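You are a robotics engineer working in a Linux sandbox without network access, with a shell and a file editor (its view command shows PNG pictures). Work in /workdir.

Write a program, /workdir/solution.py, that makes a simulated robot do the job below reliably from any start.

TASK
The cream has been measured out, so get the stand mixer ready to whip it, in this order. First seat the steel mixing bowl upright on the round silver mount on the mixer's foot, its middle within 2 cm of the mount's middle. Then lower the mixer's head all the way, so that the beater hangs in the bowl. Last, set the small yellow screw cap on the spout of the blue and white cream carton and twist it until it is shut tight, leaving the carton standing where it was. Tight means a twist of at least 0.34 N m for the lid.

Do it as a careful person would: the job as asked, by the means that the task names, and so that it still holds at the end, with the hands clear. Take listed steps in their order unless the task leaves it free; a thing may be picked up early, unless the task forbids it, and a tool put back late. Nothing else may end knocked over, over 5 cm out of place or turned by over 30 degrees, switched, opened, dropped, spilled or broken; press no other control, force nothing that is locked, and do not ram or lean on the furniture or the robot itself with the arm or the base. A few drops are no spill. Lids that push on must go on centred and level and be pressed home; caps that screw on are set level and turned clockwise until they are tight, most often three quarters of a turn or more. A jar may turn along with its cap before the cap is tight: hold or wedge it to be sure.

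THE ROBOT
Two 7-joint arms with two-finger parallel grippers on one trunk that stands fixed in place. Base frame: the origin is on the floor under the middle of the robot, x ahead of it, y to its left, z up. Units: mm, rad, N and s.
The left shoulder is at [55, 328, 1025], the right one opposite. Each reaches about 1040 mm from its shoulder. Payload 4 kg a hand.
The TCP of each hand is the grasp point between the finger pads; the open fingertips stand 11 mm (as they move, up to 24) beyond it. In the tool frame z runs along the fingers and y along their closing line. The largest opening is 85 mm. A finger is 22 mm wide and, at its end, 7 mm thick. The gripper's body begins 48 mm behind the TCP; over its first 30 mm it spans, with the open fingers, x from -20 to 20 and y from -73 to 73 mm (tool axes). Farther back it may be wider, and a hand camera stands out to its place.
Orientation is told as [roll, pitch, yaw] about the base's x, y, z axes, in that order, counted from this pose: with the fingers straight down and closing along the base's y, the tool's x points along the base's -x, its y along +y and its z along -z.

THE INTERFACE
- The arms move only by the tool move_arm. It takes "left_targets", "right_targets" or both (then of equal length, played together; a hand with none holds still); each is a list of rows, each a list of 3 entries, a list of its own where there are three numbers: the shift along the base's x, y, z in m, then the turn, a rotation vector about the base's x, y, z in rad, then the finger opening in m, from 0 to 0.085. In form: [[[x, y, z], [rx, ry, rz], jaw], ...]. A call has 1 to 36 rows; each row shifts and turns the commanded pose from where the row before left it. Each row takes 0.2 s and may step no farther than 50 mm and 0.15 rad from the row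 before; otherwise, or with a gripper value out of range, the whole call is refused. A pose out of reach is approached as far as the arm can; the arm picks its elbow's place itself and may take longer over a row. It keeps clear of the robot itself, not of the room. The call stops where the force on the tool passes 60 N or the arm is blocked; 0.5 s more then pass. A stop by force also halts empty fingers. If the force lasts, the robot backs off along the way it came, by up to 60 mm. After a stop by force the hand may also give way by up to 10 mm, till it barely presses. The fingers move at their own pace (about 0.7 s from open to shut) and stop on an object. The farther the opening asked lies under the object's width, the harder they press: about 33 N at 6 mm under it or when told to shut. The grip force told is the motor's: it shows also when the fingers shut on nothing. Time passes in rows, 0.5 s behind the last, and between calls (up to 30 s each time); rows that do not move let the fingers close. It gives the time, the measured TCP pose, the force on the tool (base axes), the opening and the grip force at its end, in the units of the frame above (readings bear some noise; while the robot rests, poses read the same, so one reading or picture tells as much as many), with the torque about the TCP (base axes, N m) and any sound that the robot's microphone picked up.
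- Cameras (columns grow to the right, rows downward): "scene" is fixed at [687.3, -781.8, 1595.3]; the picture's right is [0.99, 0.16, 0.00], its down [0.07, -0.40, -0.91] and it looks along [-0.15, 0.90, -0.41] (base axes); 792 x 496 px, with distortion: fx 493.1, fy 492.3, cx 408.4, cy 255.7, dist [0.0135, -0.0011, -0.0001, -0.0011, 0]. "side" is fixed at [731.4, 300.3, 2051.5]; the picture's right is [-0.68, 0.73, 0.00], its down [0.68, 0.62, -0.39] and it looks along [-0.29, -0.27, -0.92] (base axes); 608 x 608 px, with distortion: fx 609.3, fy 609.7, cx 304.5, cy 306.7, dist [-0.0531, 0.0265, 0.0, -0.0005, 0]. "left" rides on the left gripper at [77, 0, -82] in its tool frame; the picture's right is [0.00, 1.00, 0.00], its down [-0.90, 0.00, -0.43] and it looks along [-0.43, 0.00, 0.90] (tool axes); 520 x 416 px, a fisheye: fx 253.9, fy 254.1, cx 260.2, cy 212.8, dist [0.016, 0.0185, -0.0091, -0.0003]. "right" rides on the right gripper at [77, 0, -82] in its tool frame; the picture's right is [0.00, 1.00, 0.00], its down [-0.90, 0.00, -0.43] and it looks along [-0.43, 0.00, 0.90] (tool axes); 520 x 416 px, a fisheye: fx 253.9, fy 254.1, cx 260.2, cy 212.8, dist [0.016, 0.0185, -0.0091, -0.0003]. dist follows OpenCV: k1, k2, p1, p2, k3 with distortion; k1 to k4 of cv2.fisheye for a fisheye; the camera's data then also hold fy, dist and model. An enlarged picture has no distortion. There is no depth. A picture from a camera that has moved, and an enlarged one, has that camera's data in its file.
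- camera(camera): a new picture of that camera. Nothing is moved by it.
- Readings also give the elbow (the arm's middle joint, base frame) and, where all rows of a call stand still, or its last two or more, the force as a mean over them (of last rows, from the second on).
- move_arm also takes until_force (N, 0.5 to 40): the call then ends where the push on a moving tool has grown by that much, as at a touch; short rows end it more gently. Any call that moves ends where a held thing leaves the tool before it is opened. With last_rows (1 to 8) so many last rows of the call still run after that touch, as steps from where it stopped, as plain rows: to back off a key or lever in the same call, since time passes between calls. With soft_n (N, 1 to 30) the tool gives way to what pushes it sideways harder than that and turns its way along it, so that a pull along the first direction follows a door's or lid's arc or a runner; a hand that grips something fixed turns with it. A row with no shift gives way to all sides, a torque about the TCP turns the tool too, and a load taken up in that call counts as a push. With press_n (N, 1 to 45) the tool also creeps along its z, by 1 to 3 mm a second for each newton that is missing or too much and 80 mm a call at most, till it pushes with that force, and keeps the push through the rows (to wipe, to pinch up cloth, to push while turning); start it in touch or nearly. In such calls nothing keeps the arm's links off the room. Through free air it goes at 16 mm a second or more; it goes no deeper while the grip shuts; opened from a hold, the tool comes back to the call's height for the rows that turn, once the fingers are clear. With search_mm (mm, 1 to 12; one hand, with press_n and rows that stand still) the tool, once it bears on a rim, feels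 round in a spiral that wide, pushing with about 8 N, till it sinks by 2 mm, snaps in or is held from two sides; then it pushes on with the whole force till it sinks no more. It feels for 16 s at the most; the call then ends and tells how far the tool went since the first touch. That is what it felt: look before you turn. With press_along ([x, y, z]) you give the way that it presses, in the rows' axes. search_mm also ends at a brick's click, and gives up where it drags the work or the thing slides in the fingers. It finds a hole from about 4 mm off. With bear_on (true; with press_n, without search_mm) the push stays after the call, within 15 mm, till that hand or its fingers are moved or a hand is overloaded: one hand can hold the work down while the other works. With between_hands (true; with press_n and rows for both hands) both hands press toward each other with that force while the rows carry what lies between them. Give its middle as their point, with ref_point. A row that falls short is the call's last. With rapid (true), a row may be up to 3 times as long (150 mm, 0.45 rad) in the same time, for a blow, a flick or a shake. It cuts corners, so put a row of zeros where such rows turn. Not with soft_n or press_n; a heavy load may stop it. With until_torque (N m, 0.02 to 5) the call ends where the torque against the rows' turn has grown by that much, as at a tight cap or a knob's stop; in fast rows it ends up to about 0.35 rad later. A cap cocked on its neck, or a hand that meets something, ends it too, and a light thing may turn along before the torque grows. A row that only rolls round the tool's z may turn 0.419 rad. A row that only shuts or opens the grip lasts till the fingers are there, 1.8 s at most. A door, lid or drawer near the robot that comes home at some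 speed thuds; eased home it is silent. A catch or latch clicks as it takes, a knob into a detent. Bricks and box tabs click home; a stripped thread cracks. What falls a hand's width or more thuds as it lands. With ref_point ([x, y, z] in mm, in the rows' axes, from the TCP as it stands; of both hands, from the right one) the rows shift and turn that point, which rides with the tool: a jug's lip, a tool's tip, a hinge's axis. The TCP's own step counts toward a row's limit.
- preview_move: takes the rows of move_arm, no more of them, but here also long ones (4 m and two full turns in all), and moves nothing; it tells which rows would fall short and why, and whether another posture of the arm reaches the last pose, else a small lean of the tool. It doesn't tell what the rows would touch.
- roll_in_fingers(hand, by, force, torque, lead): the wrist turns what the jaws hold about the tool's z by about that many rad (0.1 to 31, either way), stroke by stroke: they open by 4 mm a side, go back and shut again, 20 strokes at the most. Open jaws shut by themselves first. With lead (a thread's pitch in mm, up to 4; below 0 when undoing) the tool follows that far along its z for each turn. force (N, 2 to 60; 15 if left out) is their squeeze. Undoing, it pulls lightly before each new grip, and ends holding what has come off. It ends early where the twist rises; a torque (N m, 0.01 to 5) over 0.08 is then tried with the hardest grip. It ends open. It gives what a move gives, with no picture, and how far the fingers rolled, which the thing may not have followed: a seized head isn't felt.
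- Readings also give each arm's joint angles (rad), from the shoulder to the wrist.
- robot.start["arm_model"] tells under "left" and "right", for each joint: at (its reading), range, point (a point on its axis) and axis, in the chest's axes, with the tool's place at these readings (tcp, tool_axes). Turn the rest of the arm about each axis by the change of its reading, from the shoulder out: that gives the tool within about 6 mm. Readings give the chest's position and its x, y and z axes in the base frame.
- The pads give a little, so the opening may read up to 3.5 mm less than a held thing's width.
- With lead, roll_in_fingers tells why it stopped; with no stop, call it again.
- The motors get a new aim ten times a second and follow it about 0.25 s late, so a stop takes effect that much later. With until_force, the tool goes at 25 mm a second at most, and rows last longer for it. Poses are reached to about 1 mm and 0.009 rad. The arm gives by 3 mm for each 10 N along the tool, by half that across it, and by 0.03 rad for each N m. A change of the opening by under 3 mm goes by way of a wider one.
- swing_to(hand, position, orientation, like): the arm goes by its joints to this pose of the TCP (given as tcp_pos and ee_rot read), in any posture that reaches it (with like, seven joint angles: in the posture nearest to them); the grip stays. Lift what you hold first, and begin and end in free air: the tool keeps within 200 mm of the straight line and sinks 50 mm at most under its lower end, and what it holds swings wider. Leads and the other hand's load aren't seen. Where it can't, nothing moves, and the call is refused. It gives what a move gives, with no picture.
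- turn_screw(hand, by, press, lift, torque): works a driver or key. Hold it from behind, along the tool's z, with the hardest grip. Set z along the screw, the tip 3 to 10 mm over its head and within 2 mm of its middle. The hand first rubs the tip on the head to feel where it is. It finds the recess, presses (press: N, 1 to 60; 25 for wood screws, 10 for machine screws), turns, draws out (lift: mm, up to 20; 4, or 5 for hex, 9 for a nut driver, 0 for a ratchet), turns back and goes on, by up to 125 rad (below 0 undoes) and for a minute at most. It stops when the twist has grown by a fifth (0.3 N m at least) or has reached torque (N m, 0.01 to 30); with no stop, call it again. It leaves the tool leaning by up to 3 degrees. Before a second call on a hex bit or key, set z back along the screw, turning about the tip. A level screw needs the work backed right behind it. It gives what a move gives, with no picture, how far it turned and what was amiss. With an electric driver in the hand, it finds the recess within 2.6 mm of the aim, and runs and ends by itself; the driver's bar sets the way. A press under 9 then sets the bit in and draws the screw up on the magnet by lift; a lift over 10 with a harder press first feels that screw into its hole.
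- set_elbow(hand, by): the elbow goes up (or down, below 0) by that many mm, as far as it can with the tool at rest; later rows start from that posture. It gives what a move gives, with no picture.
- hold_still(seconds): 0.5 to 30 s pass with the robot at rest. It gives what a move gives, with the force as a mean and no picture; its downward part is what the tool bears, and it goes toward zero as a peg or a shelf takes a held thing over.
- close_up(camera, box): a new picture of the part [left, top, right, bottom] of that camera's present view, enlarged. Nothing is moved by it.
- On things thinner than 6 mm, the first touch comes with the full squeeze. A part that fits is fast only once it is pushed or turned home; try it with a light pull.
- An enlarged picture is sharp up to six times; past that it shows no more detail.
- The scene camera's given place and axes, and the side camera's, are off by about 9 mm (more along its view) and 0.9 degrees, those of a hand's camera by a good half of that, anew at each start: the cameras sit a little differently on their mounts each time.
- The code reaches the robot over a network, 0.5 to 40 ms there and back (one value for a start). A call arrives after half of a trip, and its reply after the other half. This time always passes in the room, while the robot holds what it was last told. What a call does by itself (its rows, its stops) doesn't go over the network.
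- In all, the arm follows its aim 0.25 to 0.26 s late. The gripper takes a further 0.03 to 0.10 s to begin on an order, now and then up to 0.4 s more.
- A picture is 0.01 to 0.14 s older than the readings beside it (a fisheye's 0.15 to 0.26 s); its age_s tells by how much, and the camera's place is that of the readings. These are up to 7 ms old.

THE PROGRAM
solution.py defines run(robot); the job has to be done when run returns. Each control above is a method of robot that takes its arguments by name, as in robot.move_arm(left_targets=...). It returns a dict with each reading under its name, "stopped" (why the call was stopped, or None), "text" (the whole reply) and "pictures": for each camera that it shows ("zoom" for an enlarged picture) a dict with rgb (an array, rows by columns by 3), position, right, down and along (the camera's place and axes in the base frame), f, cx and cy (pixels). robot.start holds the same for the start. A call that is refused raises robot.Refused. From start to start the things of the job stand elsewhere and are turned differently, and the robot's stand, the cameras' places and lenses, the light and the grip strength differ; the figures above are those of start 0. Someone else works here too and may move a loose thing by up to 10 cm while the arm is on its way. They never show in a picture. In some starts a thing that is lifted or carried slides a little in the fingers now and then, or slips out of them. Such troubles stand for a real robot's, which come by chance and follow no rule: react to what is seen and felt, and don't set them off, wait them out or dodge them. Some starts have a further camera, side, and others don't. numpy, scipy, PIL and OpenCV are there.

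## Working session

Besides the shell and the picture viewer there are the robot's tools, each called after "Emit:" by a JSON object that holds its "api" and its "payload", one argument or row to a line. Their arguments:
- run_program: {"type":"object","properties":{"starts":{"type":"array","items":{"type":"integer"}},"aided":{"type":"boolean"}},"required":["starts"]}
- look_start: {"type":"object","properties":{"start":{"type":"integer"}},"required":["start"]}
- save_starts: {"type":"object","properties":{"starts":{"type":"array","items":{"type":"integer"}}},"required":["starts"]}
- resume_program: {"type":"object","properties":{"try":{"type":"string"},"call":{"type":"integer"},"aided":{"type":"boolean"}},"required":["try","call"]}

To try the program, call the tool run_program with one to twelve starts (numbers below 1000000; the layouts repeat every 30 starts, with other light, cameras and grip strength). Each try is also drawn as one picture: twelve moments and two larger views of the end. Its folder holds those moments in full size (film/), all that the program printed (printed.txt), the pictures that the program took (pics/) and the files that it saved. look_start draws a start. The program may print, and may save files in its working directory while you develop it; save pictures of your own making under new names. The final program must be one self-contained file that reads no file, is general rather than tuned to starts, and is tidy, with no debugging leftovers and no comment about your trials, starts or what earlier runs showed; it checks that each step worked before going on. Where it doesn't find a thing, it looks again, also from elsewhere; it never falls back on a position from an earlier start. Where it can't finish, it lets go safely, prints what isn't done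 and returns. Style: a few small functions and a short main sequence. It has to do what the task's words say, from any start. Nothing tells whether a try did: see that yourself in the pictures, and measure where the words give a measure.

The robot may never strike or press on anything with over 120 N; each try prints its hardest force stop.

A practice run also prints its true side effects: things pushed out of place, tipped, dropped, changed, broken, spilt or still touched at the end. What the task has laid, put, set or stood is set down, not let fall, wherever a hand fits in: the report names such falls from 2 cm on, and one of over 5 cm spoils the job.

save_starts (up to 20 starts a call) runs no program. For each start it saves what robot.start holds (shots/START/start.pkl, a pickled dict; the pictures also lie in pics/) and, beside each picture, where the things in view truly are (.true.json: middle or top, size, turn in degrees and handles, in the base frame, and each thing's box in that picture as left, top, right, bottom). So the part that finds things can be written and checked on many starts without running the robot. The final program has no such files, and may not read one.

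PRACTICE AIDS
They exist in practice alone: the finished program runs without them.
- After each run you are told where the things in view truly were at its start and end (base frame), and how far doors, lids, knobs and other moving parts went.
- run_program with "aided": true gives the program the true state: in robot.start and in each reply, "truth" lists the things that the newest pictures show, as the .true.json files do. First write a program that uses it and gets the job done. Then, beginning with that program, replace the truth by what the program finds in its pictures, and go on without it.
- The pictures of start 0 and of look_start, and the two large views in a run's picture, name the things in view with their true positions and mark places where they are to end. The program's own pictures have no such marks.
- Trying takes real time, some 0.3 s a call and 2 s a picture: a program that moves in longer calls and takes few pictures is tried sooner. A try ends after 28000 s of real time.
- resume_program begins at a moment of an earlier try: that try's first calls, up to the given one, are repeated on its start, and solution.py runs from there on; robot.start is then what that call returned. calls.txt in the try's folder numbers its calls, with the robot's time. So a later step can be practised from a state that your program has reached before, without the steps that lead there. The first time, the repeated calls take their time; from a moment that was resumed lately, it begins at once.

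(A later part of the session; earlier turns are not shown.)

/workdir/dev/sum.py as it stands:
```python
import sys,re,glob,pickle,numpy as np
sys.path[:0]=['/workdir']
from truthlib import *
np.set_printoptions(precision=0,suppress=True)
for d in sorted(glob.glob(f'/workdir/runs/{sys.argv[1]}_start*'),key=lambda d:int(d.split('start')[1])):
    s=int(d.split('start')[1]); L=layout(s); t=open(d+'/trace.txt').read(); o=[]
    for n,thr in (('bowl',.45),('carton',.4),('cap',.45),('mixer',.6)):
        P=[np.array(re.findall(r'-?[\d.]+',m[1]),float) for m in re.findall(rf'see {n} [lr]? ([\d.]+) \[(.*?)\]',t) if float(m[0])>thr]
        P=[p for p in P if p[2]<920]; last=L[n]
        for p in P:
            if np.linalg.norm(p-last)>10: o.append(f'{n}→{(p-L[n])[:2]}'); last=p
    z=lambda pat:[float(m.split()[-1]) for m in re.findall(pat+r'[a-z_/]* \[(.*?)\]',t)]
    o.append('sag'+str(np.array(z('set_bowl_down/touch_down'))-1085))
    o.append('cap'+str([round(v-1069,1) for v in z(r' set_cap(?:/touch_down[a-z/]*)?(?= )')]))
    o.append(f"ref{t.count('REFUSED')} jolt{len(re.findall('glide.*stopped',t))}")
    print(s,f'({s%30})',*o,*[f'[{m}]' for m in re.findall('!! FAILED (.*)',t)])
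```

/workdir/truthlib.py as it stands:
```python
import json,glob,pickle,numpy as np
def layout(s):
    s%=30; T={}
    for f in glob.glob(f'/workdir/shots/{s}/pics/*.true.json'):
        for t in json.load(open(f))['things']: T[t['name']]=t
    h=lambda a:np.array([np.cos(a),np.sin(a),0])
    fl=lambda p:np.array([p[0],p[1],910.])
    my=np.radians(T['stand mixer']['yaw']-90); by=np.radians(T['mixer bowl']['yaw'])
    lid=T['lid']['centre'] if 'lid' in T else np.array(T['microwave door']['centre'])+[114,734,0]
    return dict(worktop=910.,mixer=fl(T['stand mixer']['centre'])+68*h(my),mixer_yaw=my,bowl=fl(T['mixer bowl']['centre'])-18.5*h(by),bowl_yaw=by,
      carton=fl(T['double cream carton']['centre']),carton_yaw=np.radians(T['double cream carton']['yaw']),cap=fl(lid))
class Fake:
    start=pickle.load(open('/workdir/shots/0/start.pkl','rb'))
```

Emit:
{"api": "run_program", "payload": {
  "starts": [121,123,125,126,129,130,132,133,134,135,138,139],
  "aided": true
}}

```text
start 121: the program ran to its end; ended at 589 s after 346 calls; force stops 0; side effects: none; picture: runs/021_start121/film.png
truly, at the start (base frame, mm): mixer bowl middle [557.0, 171.0, 985.0], turned 135.0 degrees; stand mixer middle [508.0, 465.0, 1022.0], turned -45.0 degrees; stand mixer head middle [576.0, 534.0, 1272.0], turned to 50.0 degrees (shut 0.0, open 50.0); double cream carton middle [179.0, 573.0, 976.0], turned -53.0 degrees; stand mixer beater middle [456.0, 413.0, 1234.0], turned to 0.0 degrees (shut 0.0, open 180.0); stand mixer speed dial middle [662.0, 517.0, 1216.0], turned to 0.0 degrees (shut 0.0, open 120.0); lid middle [375.0, 643.0, 915.0], turned 135.0 degrees
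truly, at the end (base frame, mm): mixer bowl middle [445.0, 420.0, 1026.0], turned 172.0 degrees; stand mixer middle [508.0, 465.0, 1022.0], turned -45.0 degrees; stand mixer head middle [515.0, 473.0, 1196.0], turned to -0.0 degrees (shut 0.0, open 50.0); double cream carton middle [180.0, 572.0, 976.0], turned -72.0 degrees; stand mixer speed dial middle [619.0, 474.0, 1198.0], turned to 0.0 degrees (shut 0.0, open 120.0); lid middle [180.0, 572.0, 1041.0], turned -143.0 degrees; stand mixer beater middle [458.0, 416.0, 1041.0], turned to 0.0 degrees (shut 0.0, open 180.0)
truly, parts that move: stand mixer head turns from 0 (shut) to 50 (open) degrees: 50 at the start, -0 to 50 on the way, -0 at the end; stand mixer beater turns from 0 (shut) to 180 (open) degrees: 0 at the start, 0 to 0 on the way, 0 at the end; stand mixer speed dial turns from 0 (shut) to 120 (open) degrees: 0 at the start, 0 to 0 on the way, 0 at the end; microwave door turns from 0 (shut) to 100 (open) degrees: 0 at the start, 0 to 0 on the way, 0 at the end; microwave turntable turns from 0 (shut) to 90 (open) degrees: 0 at the start, 0 to 0 on the way, 0 at the end; microwave time dial turns from 0 (shut) to 330 (open) degrees: -0 at the start, -0 to -0 on the way, -0 at the end; microwave stop button slides from 0 (shut) to 2 (open) mm: -0 at the start, -0 to -0 on the way, -0 at the end; microwave start button slides from 0 (shut) to 2 (open) mm: -0 at the start, -0 to -0 on the way, -0 at the end
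The bowl is seated, 6 mm from the mount's middle.
The head is down.
The cap is tight: 0.51 N m after 272 degrees.

start 123: the program ran to its end; ended at 497 s after 282 calls; force stops 0; side effects: none; picture: runs/021_start123/film.png
truly, at the start (base frame, mm): mixer bowl middle [503.0, -244.0, 985.0], turned 90.0 degrees; stand mixer middle [688.0, 20.0, 1022.0], turned -90.0 degrees; stand mixer head middle [784.0, 20.0, 1272.0], turned to 50.0 degrees (shut 0.0, open 50.0); double cream carton middle [461.0, 214.0, 976.0], turned -91.0 degrees; microwave door middle [606.0, -494.0, 1061.0], turned to 0.0 degrees (shut 0.0, open 100.0); stand mixer beater middle [614.0, 20.0, 1234.0], turned to 0.0 degrees (shut 0.0, open 180.0); lid middle [720.0, 240.0, 915.0], turned 90.0 degrees
truly, at the end (base frame, mm): mixer bowl middle [604.0, 25.0, 1026.0], turned 158.0 degrees; stand mixer middle [688.0, 20.0, 1022.0], turned -90.0 degrees; stand mixer head middle [699.0, 20.0, 1196.0], turned to -0.0 degrees (shut 0.0, open 50.0); double cream carton middle [461.0, 215.0, 976.0], turned -84.0 degrees; microwave door middle [606.0, -494.0, 1061.0], turned to 0.0 degrees (shut 0.0, open 100.0)
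truly, parts that move: stand mixer head turns from 0 (shut) to 50 (open) degrees: 50 at the start, -0 to 50 on the way, -0 at the end; microwave door turns from 0 (shut) to 100 (open) degrees: 0 at the start, 0 to 0 on the way, 0 at the end; stand mixer beater turns from 0 (shut) to 180 (open) degrees: 0 at the start, 0 to 0 on the way, 0 at the end; microwave time dial turns from 0 (shut) to 330 (open) degrees: -0 at the start, -0 to -0 on the way, -0 at the end; microwave stop button slides from 0 (shut) to 2 (open) mm: -0 at the start, -0 to -0 on the way, -0 at the end; microwave turntable turns from 0 (shut) to 90 (open) degrees: 0 at the start, 0 to 0 on the way, 0 at the end; microwave start button slides from 0 (shut) to 2 (open) mm: -0 at the start, -0 to -0 on the way, -0 at the end; stand mixer speed dial turns from 0 (shut) to 120 (open) degrees: 0 at the start, 0 to 0 on the way, 0 at the end
The bowl is seated, 3 mm from the mount's middle.
The head is down.
The cap is tight: 0.46 N m after 261 degrees.

start 125: the program ran to its end; ended at 462 s after 272 calls; force stops 0; side effects: none; picture: runs/021_start125/film.png
truly, at the start (base frame, mm): mixer bowl middle [448.0, -242.0, 985.0], turned 90.0 degrees; stand mixer middle [653.0, 46.0, 1022.0], turned -80.0 degrees; stand mixer head middle [747.0, 63.0, 1272.0], turned to 49.9 degrees (shut 0.0, open 50.0); double cream carton middle [509.0, 266.0, 976.0], turned 133.0 degrees; microwave door middle [556.0, -494.0, 1061.0], turned to 0.0 degrees (shut 0.0, open 100.0); lid middle [670.0, 240.0, 915.0], turned 90.0 degrees; stand mixer beater middle [580.0, 33.0, 1234.0], turned to 0.0 degrees (shut 0.0, open 180.0); microwave turntable middle [737.0, -502.0, 958.0],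 turned to 0.0 degrees (shut 0.0, open 90.0); microwave time dial middle [531.0, -738.0, 1067.0], turned to -0.0 degrees (shut 0.0, open 330.0); microwave stop button middle [540.0, -716.0, 959.0], slid to -0.0 (shut 0.0, open 2.0)
truly, at the end (base frame, mm): mixer bowl middle [571.0, 44.0, 1026.0], turned 139.0 degrees; stand mixer middle [653.0, 46.0, 1022.0], turned -80.0 degrees; stand mixer head middle [664.0, 48.0, 1196.0], turned to -0.0 degrees (shut 0.0, open 50.0); double cream carton middle [509.0, 267.0, 976.0], turned 133.0 degrees; microwave door middle [556.0, -494.0, 1061.0], turned to 0.0 degrees (shut 0.0, open 100.0); microwave time dial middle [531.0, -738.0, 1067.0], turned to -0.0 degrees (shut 0.0, open 330.0); lid middle [509.0, 267.0, 1041.0], turned -170.0 degrees
truly, parts that move: stand mixer head turns from 0 (shut) to 50 (open) degrees: 49.9 at the start, -0 to 49.9 on the way, -0 at the end; microwave door turns from 0 (shut) to 100 (open) degrees: 0 at the start, 0 to 0 on the way, 0 at the end; stand mixer beater turns from 0 (shut) to 180 (open) degrees: 0 at the start, 0 to 0 on the way, 0 at the end; microwave turntable turns from 0 (shut) to 90 (open) degrees: 0 at the start, 0 to 0 on the way, 0 at the end; microwave time dial turns from 0 (shut) to 330 (open) degrees: -0 at the start, -0 to -0 on the way, -0 at the end; microwave stop button slides from 0 (shut) to 2 (open) mm: -0 at the start, -0 to -0 on the way, -0 at the end; microwave start button slides from 0 (shut) to 2 (open) mm: -0 at the start, -0 to -0 on the way, -0 at the end; stand mixer speed dial turns from 0 (shut) to 120 (open) degrees: 0 at the start, 0 to 0 on the way, 0 at the end
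The bowl is seated, 3 mm from the mount's middle.
The head is down.
The cap is tight: 0.48 N m after 265 degrees.

start 126: the program ran to its end; ended at 464 s after 272 calls; force stops 0; side effects: none; picture: runs/021_start126/film.png
truly, at the start (base frame, mm): mixer bowl middle [565.0, -273.0, 985.0], turned 90.0 degrees; stand mixer middle [738.0, -30.0, 1022.0], turned -90.0 degrees; stand mixer head middle [834.0, -30.0, 1272.0], turned to 50.0 degrees (shut 0.0, open 50.0); double cream carton middle [657.0, 221.0, 976.0], turned 156.0 degrees; microwave door middle [656.0, -544.0, 1061.0], turned to 0.0 degrees (shut 0.0, open 100.0); stand mixer beater middle [664.0, -30.0, 1234.0], turned to 0.0 degrees (shut 0.0, open 180.0)
truly, at the end (base frame, mm): mixer bowl middle [655.0, -21.0, 1026.0], turned 130.0 degrees; stand mixer middle [738.0, -30.0, 1022.0], turned -90.0 degrees; stand mixer head middle [749.0, -30.0, 1196.0], turned to -0.0 degrees (shut 0.0, open 50.0); double cream carton middle [657.0, 221.0, 976.0], turned 159.0 degrees
truly, parts that move: stand mixer head turns from 0 (shut) to 50 (open) degrees: 50 at the start, -0 to 50 on the way, -0 at the end; microwave door turns from 0 (shut) to 100 (open) degrees: 0 at the start, 0 to 0 on the way, 0 at the end; stand mixer beater turns from 0 (shut) to 180 (open) degrees: 0 at the start, 0 to 0 on the way, 0 at the end; microwave turntable turns from 0 (shut) to 90 (open) degrees: 0 at the start, 0 to 0 on the way, 0 at the end; microwave time dial turns from 0 (shut) to 330 (open) degrees: -0 at the start, -0 to -0 on the way, -0 at the end; microwave stop button slides from 0 (shut) to 2 (open) mm: -0 at the start, -0 to -0 on the way, -0 at the end; stand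 mixer speed dial turns from 0 (shut) to 120 (open) degrees: 0 at the start, 0 to 0 on the way, 0 at the end; microwave start button slides from 0 (shut) to 2 (open) mm: -0 at the start, -0 to -0 on the way, -0 at the end
The bowl is seated, 4 mm from the mount's middle.
The head is down.
The cap is tight: 0.54 N m after 265 degrees.

start 129: the program ran to its end; ended at 509 s after 334 calls; force stops 0; side effects: none; picture: runs/021_start129/film.png
truly, at the start (base frame, mm): mixer bowl middle [515.0, -273.0, 985.0], turned 90.0 degrees; stand mixer middle [688.0, -30.0, 1022.0], turned -90.0 degrees; stand mixer head middle [784.0, -30.0, 1272.0], turned to 50.0 degrees (shut 0.0, open 50.0); double cream carton middle [676.0, 269.0, 976.0], turned -74.0 degrees; microwave door middle [606.0, -544.0, 1061.0], turned to 0.0 degrees (shut 0.0, open 100.0); stand mixer beater middle [614.0, -30.0, 1234.0], turned to 0.0 degrees (shut 0.0, open 180.0); lid middle [720.0, 190.0, 915.0], turned 90.0 degrees
truly, at the end (base frame, mm): mixer bowl middle [605.0, -21.0, 1026.0], turned 130.0 degrees; stand mixer middle [688.0, -30.0, 1022.0], turned -90.0 degrees; stand mixer head middle [699.0, -30.0, 1196.0], turned to -0.0 degrees (shut 0.0, open 50.0); double cream carton middle [676.0, 270.0, 976.0], turned -95.0 degrees; microwave door middle [606.0, -544.0, 1061.0], turned to 0.0 degrees (shut 0.0, open 100.0)
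truly, parts that move: stand mixer head turns from 0 (shut) to 50 (open) degrees: 50 at the start, -0 to 50 on the way, -0 at the end; microwave door turns from 0 (shut) to 100 (open) degrees: 0 at the start, 0 to 0 on the way, 0 at the end; stand mixer beater turns from 0 (shut) to 180 (open) degrees: 0 at the start, 0 to 0 on the way, 0 at the end; stand mixer speed dial turns from 0 (shut) to 120 (open) degrees: 0 at the start, 0 to 0 on the way, 0 at the end; microwave turntable turns from 0 (shut) to 90 (open) degrees: 0 at the start, 0 to 0 on the way, 0 at the end; microwave time dial turns from 0 (shut) to 330 (open) degrees: -0 at the start, -0 to -0 on the way, -0 at the end; microwave stop button slides from 0 (shut) to 2 (open) mm: -0 at the start, -0 to -0 on the way, -0 at the end; microwave start button slides from 0 (shut) to 2 (open) mm: -0 at the start, -0 to -0 on the way, -0 at the end
The bowl is seated, 4 mm from the mount's middle.
The head is down.
The cap is tight: 0.61 N m after 292 degrees.

start 130: the program ran to its end; ended at 591 s after 359 calls; force stops 0; side effects: none; picture: runs/021_start130/film.png
truly, at the start (base frame, mm): mixer bowl middle [515.0, -273.0, 985.0], turned 90.0 degrees; stand mixer middle [688.0, -30.0, 1022.0], turned -90.0 degrees; stand mixer head middle [784.0, -30.0, 1272.0], turned to 50.0 degrees (shut 0.0, open 50.0); double cream carton middle [500.0, 246.0, 976.0], turned 89.0 degrees; microwave door middle [606.0, -544.0, 1061.0], turned to 0.0 degrees (shut 0.0, open 100.0); stand mixer beater middle [614.0, -30.0, 1234.0], turned to 0.0 degrees (shut 0.0, open 180.0); lid middle [720.0, 190.0, 915.0], turned 90.0 degrees
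truly, at the end (base frame, mm): mixer bowl middle [607.0, -22.0, 1026.0], turned 131.0 degrees; stand mixer middle [688.0, -30.0, 1022.0], turned -90.0 degrees; stand mixer head middle [699.0, -30.0, 1196.0], turned to -0.0 degrees (shut 0.0, open 50.0); double cream carton middle [501.0, 246.0, 976.0], turned 90.0 degrees; microwave door middle [606.0, -544.0, 1061.0], turned to 0.0 degrees (shut 0.0, open 100.0)
truly, parts that move: stand mixer head turns from 0 (shut) to 50 (open) degrees: 50 at the start, -0 to 50 on the way, -0 at the end; microwave door turns from 0 (shut) to 100 (open) degrees: 0 at the start, 0 to 0 on the way, 0 at the end; stand mixer beater turns from 0 (shut) to 180 (open) degrees: 0 at the start, 0 to 0 on the way, 0 at the end; stand mixer speed dial turns from 0 (shut) to 120 (open) degrees: 0 at the start, 0 to 0 on the way, 0 at the end; microwave turntable turns from 0 (shut) to 90 (open) degrees: 0 at the start, 0 to 0 on the way, 0 at the end; microwave time dial turns from 0 (shut) to 330 (open) degrees: -0 at the start, -0 to -0 on the way, -0 at the end; microwave stop button slides from 0 (shut) to 2 (open) mm: -0 at the start, -0 to -0 on the way, -0 at the end; microwave start button slides from 0 (shut) to 2 (open) mm: -0 at the start, -0 to -0 on the way, -0 at the end
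The bowl is seated, 6 mm from the mount's middle.
The head is down.
Trouble: something has slipped out of the right hand
The cap is tight: 0.50 N m after 265 degrees.

start 132: the program ran to its end; ended at 524 s after 322 calls; force stops 0; side effects: none; picture: runs/021_start132/film.png
truly, at the start (base frame, mm): mixer bowl middle [615.0, -273.0, 985.0], turned 90.0 degrees; stand mixer middle [788.0, -30.0, 1022.0], turned -90.0 degrees; stand mixer head middle [884.0, -30.0, 1272.0], turned to 50.0 degrees (shut 0.0, open 50.0); double cream carton middle [683.0, 263.0, 976.0], turned -63.0 degrees; microwave door middle [706.0, -544.0, 1061.0], turned to 0.0 degrees (shut 0.0, open 100.0)
truly, at the end (base frame, mm): mixer bowl middle [705.0, -25.0, 1026.0], turned 133.0 degrees; stand mixer middle [788.0, -30.0, 1022.0], turned -90.0 degrees; stand mixer head middle [799.0, -30.0, 1196.0], turned to -0.0 degrees (shut 0.0, open 50.0); double cream carton middle [683.0, 263.0, 976.0], turned -63.0 degrees
truly, parts that move: stand mixer head turns from 0 (shut) to 50 (open) degrees: 50 at the start, -0 to 50 on the way, -0 at the end; microwave door turns from 0 (shut) to 100 (open) degrees: 0 at the start, 0 to 0 on the way, 0 at the end; stand mixer beater turns from 0 (shut) to 180 (open) degrees: 0 at the start, 0 to 0 on the way, 0 at the end; microwave turntable turns from 0 (shut) to 90 (open) degrees: 0 at the start, 0 to 0 on the way, 0 at the end; microwave time dial turns from 0 (shut) to 330 (open) degrees: -0 at the start, -0 to -0 on the way, -0 at the end; stand mixer speed dial turns from 0 (shut) to 120 (open) degrees: 0 at the start, 0 to 0 on the way, 0 at the end; microwave start button slides from 0 (shut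) to 2 (open) mm: -0 at the start, -0 to -0 on the way, -0 at the end; tap spout turns from 0 (shut) to 60 (open) degrees: 0 at the start, 0 to 0 on the way, 0 at the end
The bowl is seated, 8 mm from the mount's middle.
The head is down.
The cap is tight: 0.48 N m after 265 degrees.

start 133: the program ran to its end; ended at 453 s after 265 calls; force stops 0; side effects: none; picture: runs/021_start133/film.png
truly, at the start (base frame, mm): mixer bowl middle [565.0, -223.0, 985.0], turned 90.0 degrees; stand mixer middle [738.0, 20.0, 1022.0], turned -90.0 degrees; stand mixer head middle [834.0, 20.0, 1272.0], turned to 50.0 degrees (shut 0.0, open 50.0); double cream carton middle [547.0, 318.0, 976.0], turned -13.0 degrees; microwave door middle [656.0, -494.0, 1061.0], turned to 0.0 degrees (shut 0.0, open 100.0); stand mixer beater middle [664.0, 20.0, 1234.0], turned to 0.0 degrees (shut 0.0, open 180.0)
truly, at the end (base frame, mm): mixer bowl middle [656.0, 30.0, 1026.0], turned 130.0 degrees; stand mixer middle [738.0, 20.0, 1022.0], turned -90.0 degrees; stand mixer head middle [749.0, 20.0, 1196.0], turned to -0.0 degrees (shut 0.0, open 50.0); double cream carton middle [547.0, 317.0, 976.0], turned -18.0 degrees; lid middle [547.0, 317.0, 1041.0], turned -179.0 degrees
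truly, parts that move: stand mixer head turns from 0 (shut) to 50 (open) degrees: 50 at the start, -0 to 50 on the way, -0 at the end; microwave door turns from 0 (shut) to 100 (open) degrees: 0 at the start, 0 to 0 on the way, 0 at the end; stand mixer beater turns from 0 (shut) to 180 (open) degrees: 0 at the start, 0 to 0 on the way, 0 at the end; microwave turntable turns from 0 (shut) to 90 (open) degrees: 0 at the start, 0 to 0 on the way, 0 at the end; microwave time dial turns from 0 (shut) to 330 (open) degrees: -0 at the start, -0 to -0 on the way, -0 at the end; microwave stop button slides from 0 (shut) to 2 (open) mm: -0 at the start, -0 to -0 on the way, -0 at the end; stand mixer speed dial turns from 0 (shut) to 120 (open) degrees: 0 at the start, 0 to 0 on the way, 0 at the end; microwave start button slides from 0 (shut) to 2 (open) mm: -0 at the start, -0 to -0 on the way, -0 at the end
The bowl is seated, 6 mm from the mount's middle.
The head is down.
The cap is tight: 0.47 N m after 265 degrees.

start 134: the program ran to its end; ended at 510 s after 298 calls; force stops 0; side effects: none; picture: runs/021_start134/film.png
truly, at the start (base frame, mm): mixer bowl middle [515.0, -323.0, 985.0], turned 90.0 degrees; stand mixer middle [688.0, -80.0, 1022.0], turned -90.0 degrees; stand mixer head middle [784.0, -80.0, 1272.0], turned to 50.0 degrees (shut 0.0, open 50.0); double cream carton middle [515.0, 96.0, 976.0], turned -158.0 degrees; microwave door middle [606.0, -594.0, 1061.0], turned to 0.0 degrees (shut 0.0, open 100.0); stand mixer beater middle [614.0, -80.0, 1234.0], turned to 0.0 degrees (shut 0.0, open 180.0)
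truly, at the end (base frame, mm): mixer bowl middle [605.0, -79.0, 1026.0], turned 157.0 degrees; stand mixer middle [688.0, -80.0, 1022.0], turned -90.0 degrees; stand mixer head middle [699.0, -80.0, 1196.0], turned to -0.0 degrees (shut 0.0, open 50.0); double cream carton middle [515.0, 95.0, 976.0], turned -156.0 degrees; microwave door middle [606.0, -594.0, 1061.0], turned to 0.0 degrees (shut 0.0, open 100.0)
truly, parts that move: stand mixer head turns from 0 (shut) to 50 (open) degrees: 50 at the start, -0 to 50 on the way, -0 at the end; microwave door turns from 0 (shut) to 100 (open) degrees: 0 at the start, 0 to 0 on the way, 0 at the end; stand mixer beater turns from 0 (shut) to 180 (open) degrees: 0 at the start, 0 to 0 on the way, 0 at the end; microwave time dial turns from 0 (shut) to 330 (open) degrees: -0 at the start, -0 to -0 on the way, -0 at the end; microwave turntable turns from 0 (shut) to 90 (open) degrees: 0 at the start, 0 to 0 on the way, 0 at the end; microwave stop button slides from 0 (shut) to 2 (open) mm: -0 at the start, -0 to -0 on the way, -0 at the end; stand mixer speed dial turns from 0 (shut) to 120 (open) degrees: 0 at the start, 0 to 0 on the way, 0 at the end; tap spout turns from 0 (shut) to 60 (open) degrees: 0 at the start, 0 to 0 on the way, 0 at the end
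The bowl is seated, 7 mm from the mount's middle.
The head is down.
The cap is tight: 0.49 N m after 278 degrees.

start 135: the program ran to its end; ended at 488 s after 286 calls; force stops 0; side effects: none; picture: runs/021_start135/film.png
truly, at the start (base frame, mm): mixer bowl middle [515.0, -273.0, 985.0], turned 90.0 degrees; stand mixer middle [688.0, -30.0, 1022.0], turned -90.0 degrees; stand mixer head middle [784.0, -30.0, 1272.0], turned to 50.0 degrees (shut 0.0, open 50.0); double cream carton middle [450.0, 33.0, 976.0], turned -174.0 degrees; microwave door middle [606.0, -544.0, 1061.0], turned to 0.0 degrees (shut 0.0, open 100.0); stand mixer beater middle [614.0, -30.0, 1234.0], turned to 0.0 degrees (shut 0.0, open 180.0); lid middle [720.0, 190.0, 915.0], turned 90.0 degrees
truly, at the end (base frame, mm): mixer bowl middle [606.0, -23.0, 1026.0], turned 130.0 degrees; stand mixer middle [688.0, -30.0, 1022.0], turned -90.0 degrees; stand mixer head middle [699.0, -30.0, 1196.0], turned to -0.0 degrees (shut 0.0, open 50.0); double cream carton middle [450.0, 32.0, 976.0], turned -174.0 degrees; microwave door middle [606.0, -544.0, 1061.0], turned to 0.0 degrees (shut 0.0, open 100.0)
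truly, parts that move: stand mixer head turns from 0 (shut) to 50 (open) degrees: 50 at the start, -0 to 50 on the way, -0 at the end; microwave door turns from 0 (shut) to 100 (open) degrees: 0 at the start, 0 to 0 on the way, 0 at the end; stand mixer beater turns from 0 (shut) to 180 (open) degrees: 0 at the start, 0 to 0 on the way, 0 at the end; stand mixer speed dial turns from 0 (shut) to 120 (open) degrees: 0 at the start, 0 to 0 on the way, 0 at the end; microwave turntable turns from 0 (shut) to 90 (open) degrees: 0 at the start, 0 to 0 on the way, 0 at the end; microwave time dial turns from 0 (shut) to 330 (open) degrees: -0 at the start, -0 to -0 on the way, -0 at the end; microwave stop button slides from 0 (shut) to 2 (open) mm: -0 at the start, -0 to -0 on the way, -0 at the end; microwave start button slides from 0 (shut) to 2 (open) mm: -0 at the start, -0 to -0 on the way, -0 at the end
The bowl is seated, 4 mm from the mount's middle.
The head is down.
The cap is tight: 0.52 N m after 268 degrees.

start 138: the program ran to its end; ended at 526 s after 305 calls; force stops 0; side effects: none; picture: runs/021_start138/film.png
truly, at the start (base frame, mm): mixer bowl middle [451.0, -289.0, 985.0], turned 90.0 degrees; stand mixer middle [662.0, 3.0, 1022.0], turned -84.0 degrees; stand mixer head middle [757.0, 13.0, 1272.0], turned to 49.9 degrees (shut 0.0, open 50.0); double cream carton middle [415.0, 65.0, 976.0], turned 97.0 degrees; microwave door middle [556.0, -544.0, 1061.0], turned to 0.0 degrees (shut 0.0, open 100.0); lid middle [670.0, 190.0, 915.0], turned 90.0 degrees; stand mixer beater middle [588.0, -4.0, 1234.0], turned to 0.0 degrees (shut 0.0, open 180.0)
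truly, at the end (base frame, mm): mixer bowl middle [577.0, -16.0, 1026.0], turned -153.0 degrees; stand mixer middle [662.0, 3.0, 1022.0], turned -84.0 degrees; stand mixer head middle [673.0, 4.0, 1196.0], turned to -0.0 degrees (shut 0.0, open 50.0); double cream carton middle [415.0, 64.0, 976.0], turned 102.0 degrees; microwave door middle [556.0, -544.0, 1061.0], turned to 0.0 degrees (shut 0.0, open 100.0)
truly, parts that move: stand mixer head turns from 0 (shut) to 50 (open) degrees: 49.9 at the start, -0 to 49.9 on the way, -0 at the end; microwave door turns from 0 (shut) to 100 (open) degrees: 0 at the start, 0 to 0 on the way, 0 at the end; stand mixer beater turns from 0 (shut) to 180 (open) degrees: 0 at the start, 0 to 0 on the way, 0 at the end; microwave turntable turns from 0 (shut) to 90 (open) degrees: 0 at the start, 0 to 0 on the way, 0 at the end; stand mixer speed dial turns from 0 (shut) to 120 (open) degrees: 0 at the start, 0 to 0 on the way, 0 at the end; tap spout turns from 0 (shut) to 60 (open) degrees: 0 at the start, 0 to 0 on the way, 0 at the end; tap lever turns from 0 (shut) to 40 (open) degrees: -0 at the start, -0 to -0 on the way, -0 at the end
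The bowl is seated, 4 mm from the mount's middle.
The head is down.
The cap is tight: 0.51 N m after 265 degrees.

start 139: the program ran to its end; ended at 475 s after 278 calls; force stops 0; side effects: none; picture: runs/021_start139/film.png
truly, at the start (base frame, mm): mixer bowl middle [515.0, -273.0, 985.0], turned 90.0 degrees; stand mixer middle [688.0, -30.0, 1022.0], turned -90.0 degrees; stand mixer head middle [784.0, -30.0, 1272.0], turned to 50.0 degrees (shut 0.0, open 50.0); double cream carton middle [617.0, 192.0, 976.0], turned -138.0 degrees; microwave door middle [606.0, -544.0, 1061.0], turned to 0.0 degrees (shut 0.0, open 100.0); stand mixer beater middle [614.0, -30.0, 1234.0], turned to 0.0 degrees (shut 0.0, open 180.0); lid middle [720.0, 190.0, 915.0], turned 90.0 degrees
truly, at the end (base frame, mm): mixer bowl middle [605.0, -17.0, 1026.0], turned 139.0 degrees; stand mixer middle [688.0, -30.0, 1022.0], turned -90.0 degrees; stand mixer head middle [699.0, -30.0, 1196.0], turned to -0.0 degrees (shut 0.0, open 50.0); double cream carton middle [616.0, 192.0, 976.0], turned -150.0 degrees; microwave door middle [606.0, -544.0, 1061.0], turned to 0.0 degrees (shut 0.0, open 100.0)
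truly, parts that move: stand mixer head turns from 0 (shut) to 50 (open) degrees: 50 at the start, -0 to 50 on the way, -0 at the end; microwave door turns from 0 (shut) to 100 (open) degrees: 0 at the start, 0 to 0 on the way, 0 at the end; stand mixer beater turns from 0 (shut) to 180 (open) degrees: 0 at the start, 0 to 0 on the way, 0 at the end; microwave turntable turns from 0 (shut) to 90 (open) degrees: 0 at the start, 0 to 0 on the way, 0 at the end; microwave time dial turns from 0 (shut) to 330 (open) degrees: -0 at the start, -0 to -0 on the way, -0 at the end; microwave stop button slides from 0 (shut) to 2 (open) mm: -0 at the start, -0 to -0 on the way, -0 at the end; microwave start button slides from 0 (shut) to 2 (open) mm: -0 at the start, -0 to -0 on the way, -0 at the end; stand mixer speed dial turns from 0 (shut) to 120 (open) degrees: 0 at the start, 0 to 0 on the way, 0 at the end
The bowl is seated, 3 mm from the mount's middle.
The head is down.
The cap is tight: 0.46 N m after 265 degrees.
```

```bash
cd /workdir; python dev/sum.py 021; grep -h -B1 REFUSED runs/021*/trace.txt | sed -E 's/ F\[.* g[0-9.-]+//; s/it found.*moved//' | head -12; grep -B3 -A22 'slipped' runs/021_start130/trace.txt | grep -v 'swing\|carton' | cut -c1-170 | head -16; grep 'plan_cap\|see carton' runs/021_start129/trace.txt | cut -c1-100 | head -12
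```

```text
121 (1) sag[18.] cap[1.1, 1.3, -2.5] ref0 jolt1
123 (3) sag[17.] cap[2.8, 4.1, -2.0] ref1 jolt1
125 (5) sag[24.] cap[0.1, -0.1, -4.8] ref0 jolt1
126 (6) sag[16.] cap[1.2, -0.6, -3.0] ref0 jolt1
129 (9) sag[14.] cap[0.6, -3.6] ref1 jolt1
130 (10) cap→[-20.  -4.] sag[16.] cap[1.7, -3.0] ref0 jolt2 [something has slipped out of the right hand]
132 (12) sag[16.] cap[1.9, -2.5] ref0 jolt1
133 (13) sag[15.] cap[1.2, -3.1] ref0 jolt1
134 (14) sag[18.] cap[0.6, -2.0, -4.0] ref0 jolt1
135 (15) sag[14.] cap[1.2, 0.9, -3.2] ref0 jolt1
138 (18) sag[21.] cap[1.2, 1.4, -3.0] ref0 jolt1
139 (19) sag[7.] cap[0.5, 0.5, -3.7] ref0 jolt1
#104 216.7 l travel/swing [ 376.9  768.7 1459.8] head pan, tilt: [-0.234, 0.553] [-0.93, -0.101, -0.082, 1.306, 0.286, 0.71, 0.356]
#105 swing_to REFUSED  {'position': [565.4, 772.76, 1502.17], 'like': [-0.76, 0.12, -0.01, 1.37, 0.99, -0.08, 0.19]}
--
#136 242.3 r travel/swing [ 564.3 -413.4 1444.4] [-0.606, 0.005, -0.04, 1.093, -0.747, 1.232, 0.768]
#137 swing_to REFUSED  {'position': [730.31, -197.16, 1483.49], 'like': [-0.02, 0.25, 0.05, 1.03, -1.02, 0.73, 0.88]}
#122 247.4 r take_cap/move [714.9 186.6 938.1] F[-0.6 -0.7 -0.3] T[-0.02, -0.02, 0.01] o38.3 g0.0
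#123 248.8 r take_cap/grip [714.9 186.6 938.1] F[0.9 0.1 0. ] T[0.01, -0.01, 0.02] o27.3 g34.6
#124 251.4 r take_cap/glide/move [716.  186.9 981.4] F[0.3 0.6 0.7] T[-0.01, 0.03, 0.0] o0.2 g27.5 stopped in row 7 (right hand): the held thing left the tool; the comman
!! FAILED something has slipped out of the right hand
#125 254.7 r park/travel/glide [655.4 187.1 981.8] F[ 0.1 -0.2  0.8] T[-0.01, -0.01, -0.01] o0.2 g28.0
#130 267.9 l park/travel/glide [438.7 321.  980.5] F[-0.4 -0.7 -1. ] T[-0.01, 0.03, 0.01] o85.2 g0.1
   see cap l 0.31 [709.6 183.6 910. ] 0 err[ 7.6 -1.4] true z915.0 yaw106.0 tilt0
   see cap r 0.00 [731.6 201.6 910. ] 0 err[29.6 16.6] true z915.0 yaw106.0 tilt0
#144 288.1 l find/search/park [ 325.6  442.9 1372. ] F[-1.1 -0.7 -0.6] T[0.01, 0.0, 0.02] o85.2 g0.2 [-0.614, -0.241, 0.04, 1.107, -0.246, 1.785, 0.323]
#145 290.0 l find/search/park [ 329.9  398.5 1378.5] F[-0.3  0.4  0.6] T[0.01, 0.02, 0.0] o85.2 g0.1 [-0.157, -0.241, 0.073, 1.054, 0.003, 1.826, -0.021]
#146 292.2 l find/search/park [ 359.   291.5 1378.5] F[ 0.   0.3 -0.3] T[0.01, -0.02, 0.01] o85.2 g0.0 [0.452, -0.244, 0.04, 1.112, 0.276, 1.737, -0.335]
#147 294.3 l find/search/park [ 340.6  157.7 1398.4] F[ 0.3  0.8 -0.2] T[0.01, -0.02, -0.02] o85.2 g0.0 [0.988, -0.236, -0.03, 1.15, 0.513, 1.653, -0.623]
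#152 297.3 r find/search/park [ 338.8 -426.1 1323.4] F[0.4 0.2 0.7] T[0.03, 0.0, -0.03] o0.2 g27.9 [-0.59, -0.232, 0.009, 1.248, -0.253, 1.73, 0.421]
   see carton  0.49 [676.  270.  910.3] 10 err[0. 1.] true z976.0 yaw-74.0 tilt0
   see carton  0.18 [673.2 267.6 910.3] 15 err[-2.8 -1.4] true z976.0 yaw-74.0 tilt0
   see carton l 0.53 [675.2 269.6 910.3] -40 err[-0.8  0.6] true z976.0 yaw-74.0 tilt0
   see carton l 0.21 [674.4 268.8 910.3] -33 err[-1.6 -0.2] true z976.0 yaw-74.0 tilt0
   see carton l 0.46 [674.4 270.8 910.3] -30 err[-1.6  1.8] true z976.0 yaw-74.0 tilt0
   see carton l 0.19 [673.6 270.4 910.3] -33 err[-2.4  1.4] true z976.0 yaw-74.0 tilt0
   plan_cap left -20.0 twist [ 5. 30. 80.] hold [-6. 82.] 60.0
   see carton l 0.73 [675.6 268.4 910.3] 20 err[-0.4 -0.6] true z976.0 yaw-74.0 tilt0
   see carton l 0.29 [676.8 269.6 910.3] 15 err[0.8 0.6] true z976.0 yaw-74.0 tilt0
   see carton l 0.71 [674.8 267.6 910.3] 20 err[-1.2 -1.4] true z976.0 yaw-74.0 tilt0
   see carton l 0.29 [677.2 270.  910.3] 15 err[1.2 1. ] true z976.0 yaw-74.0 tilt0
   see carton  0.00 [665.2 258.  910.3] -40 err[-10.8 -11. ] true z976.0 yaw-74.0 tilt0
```

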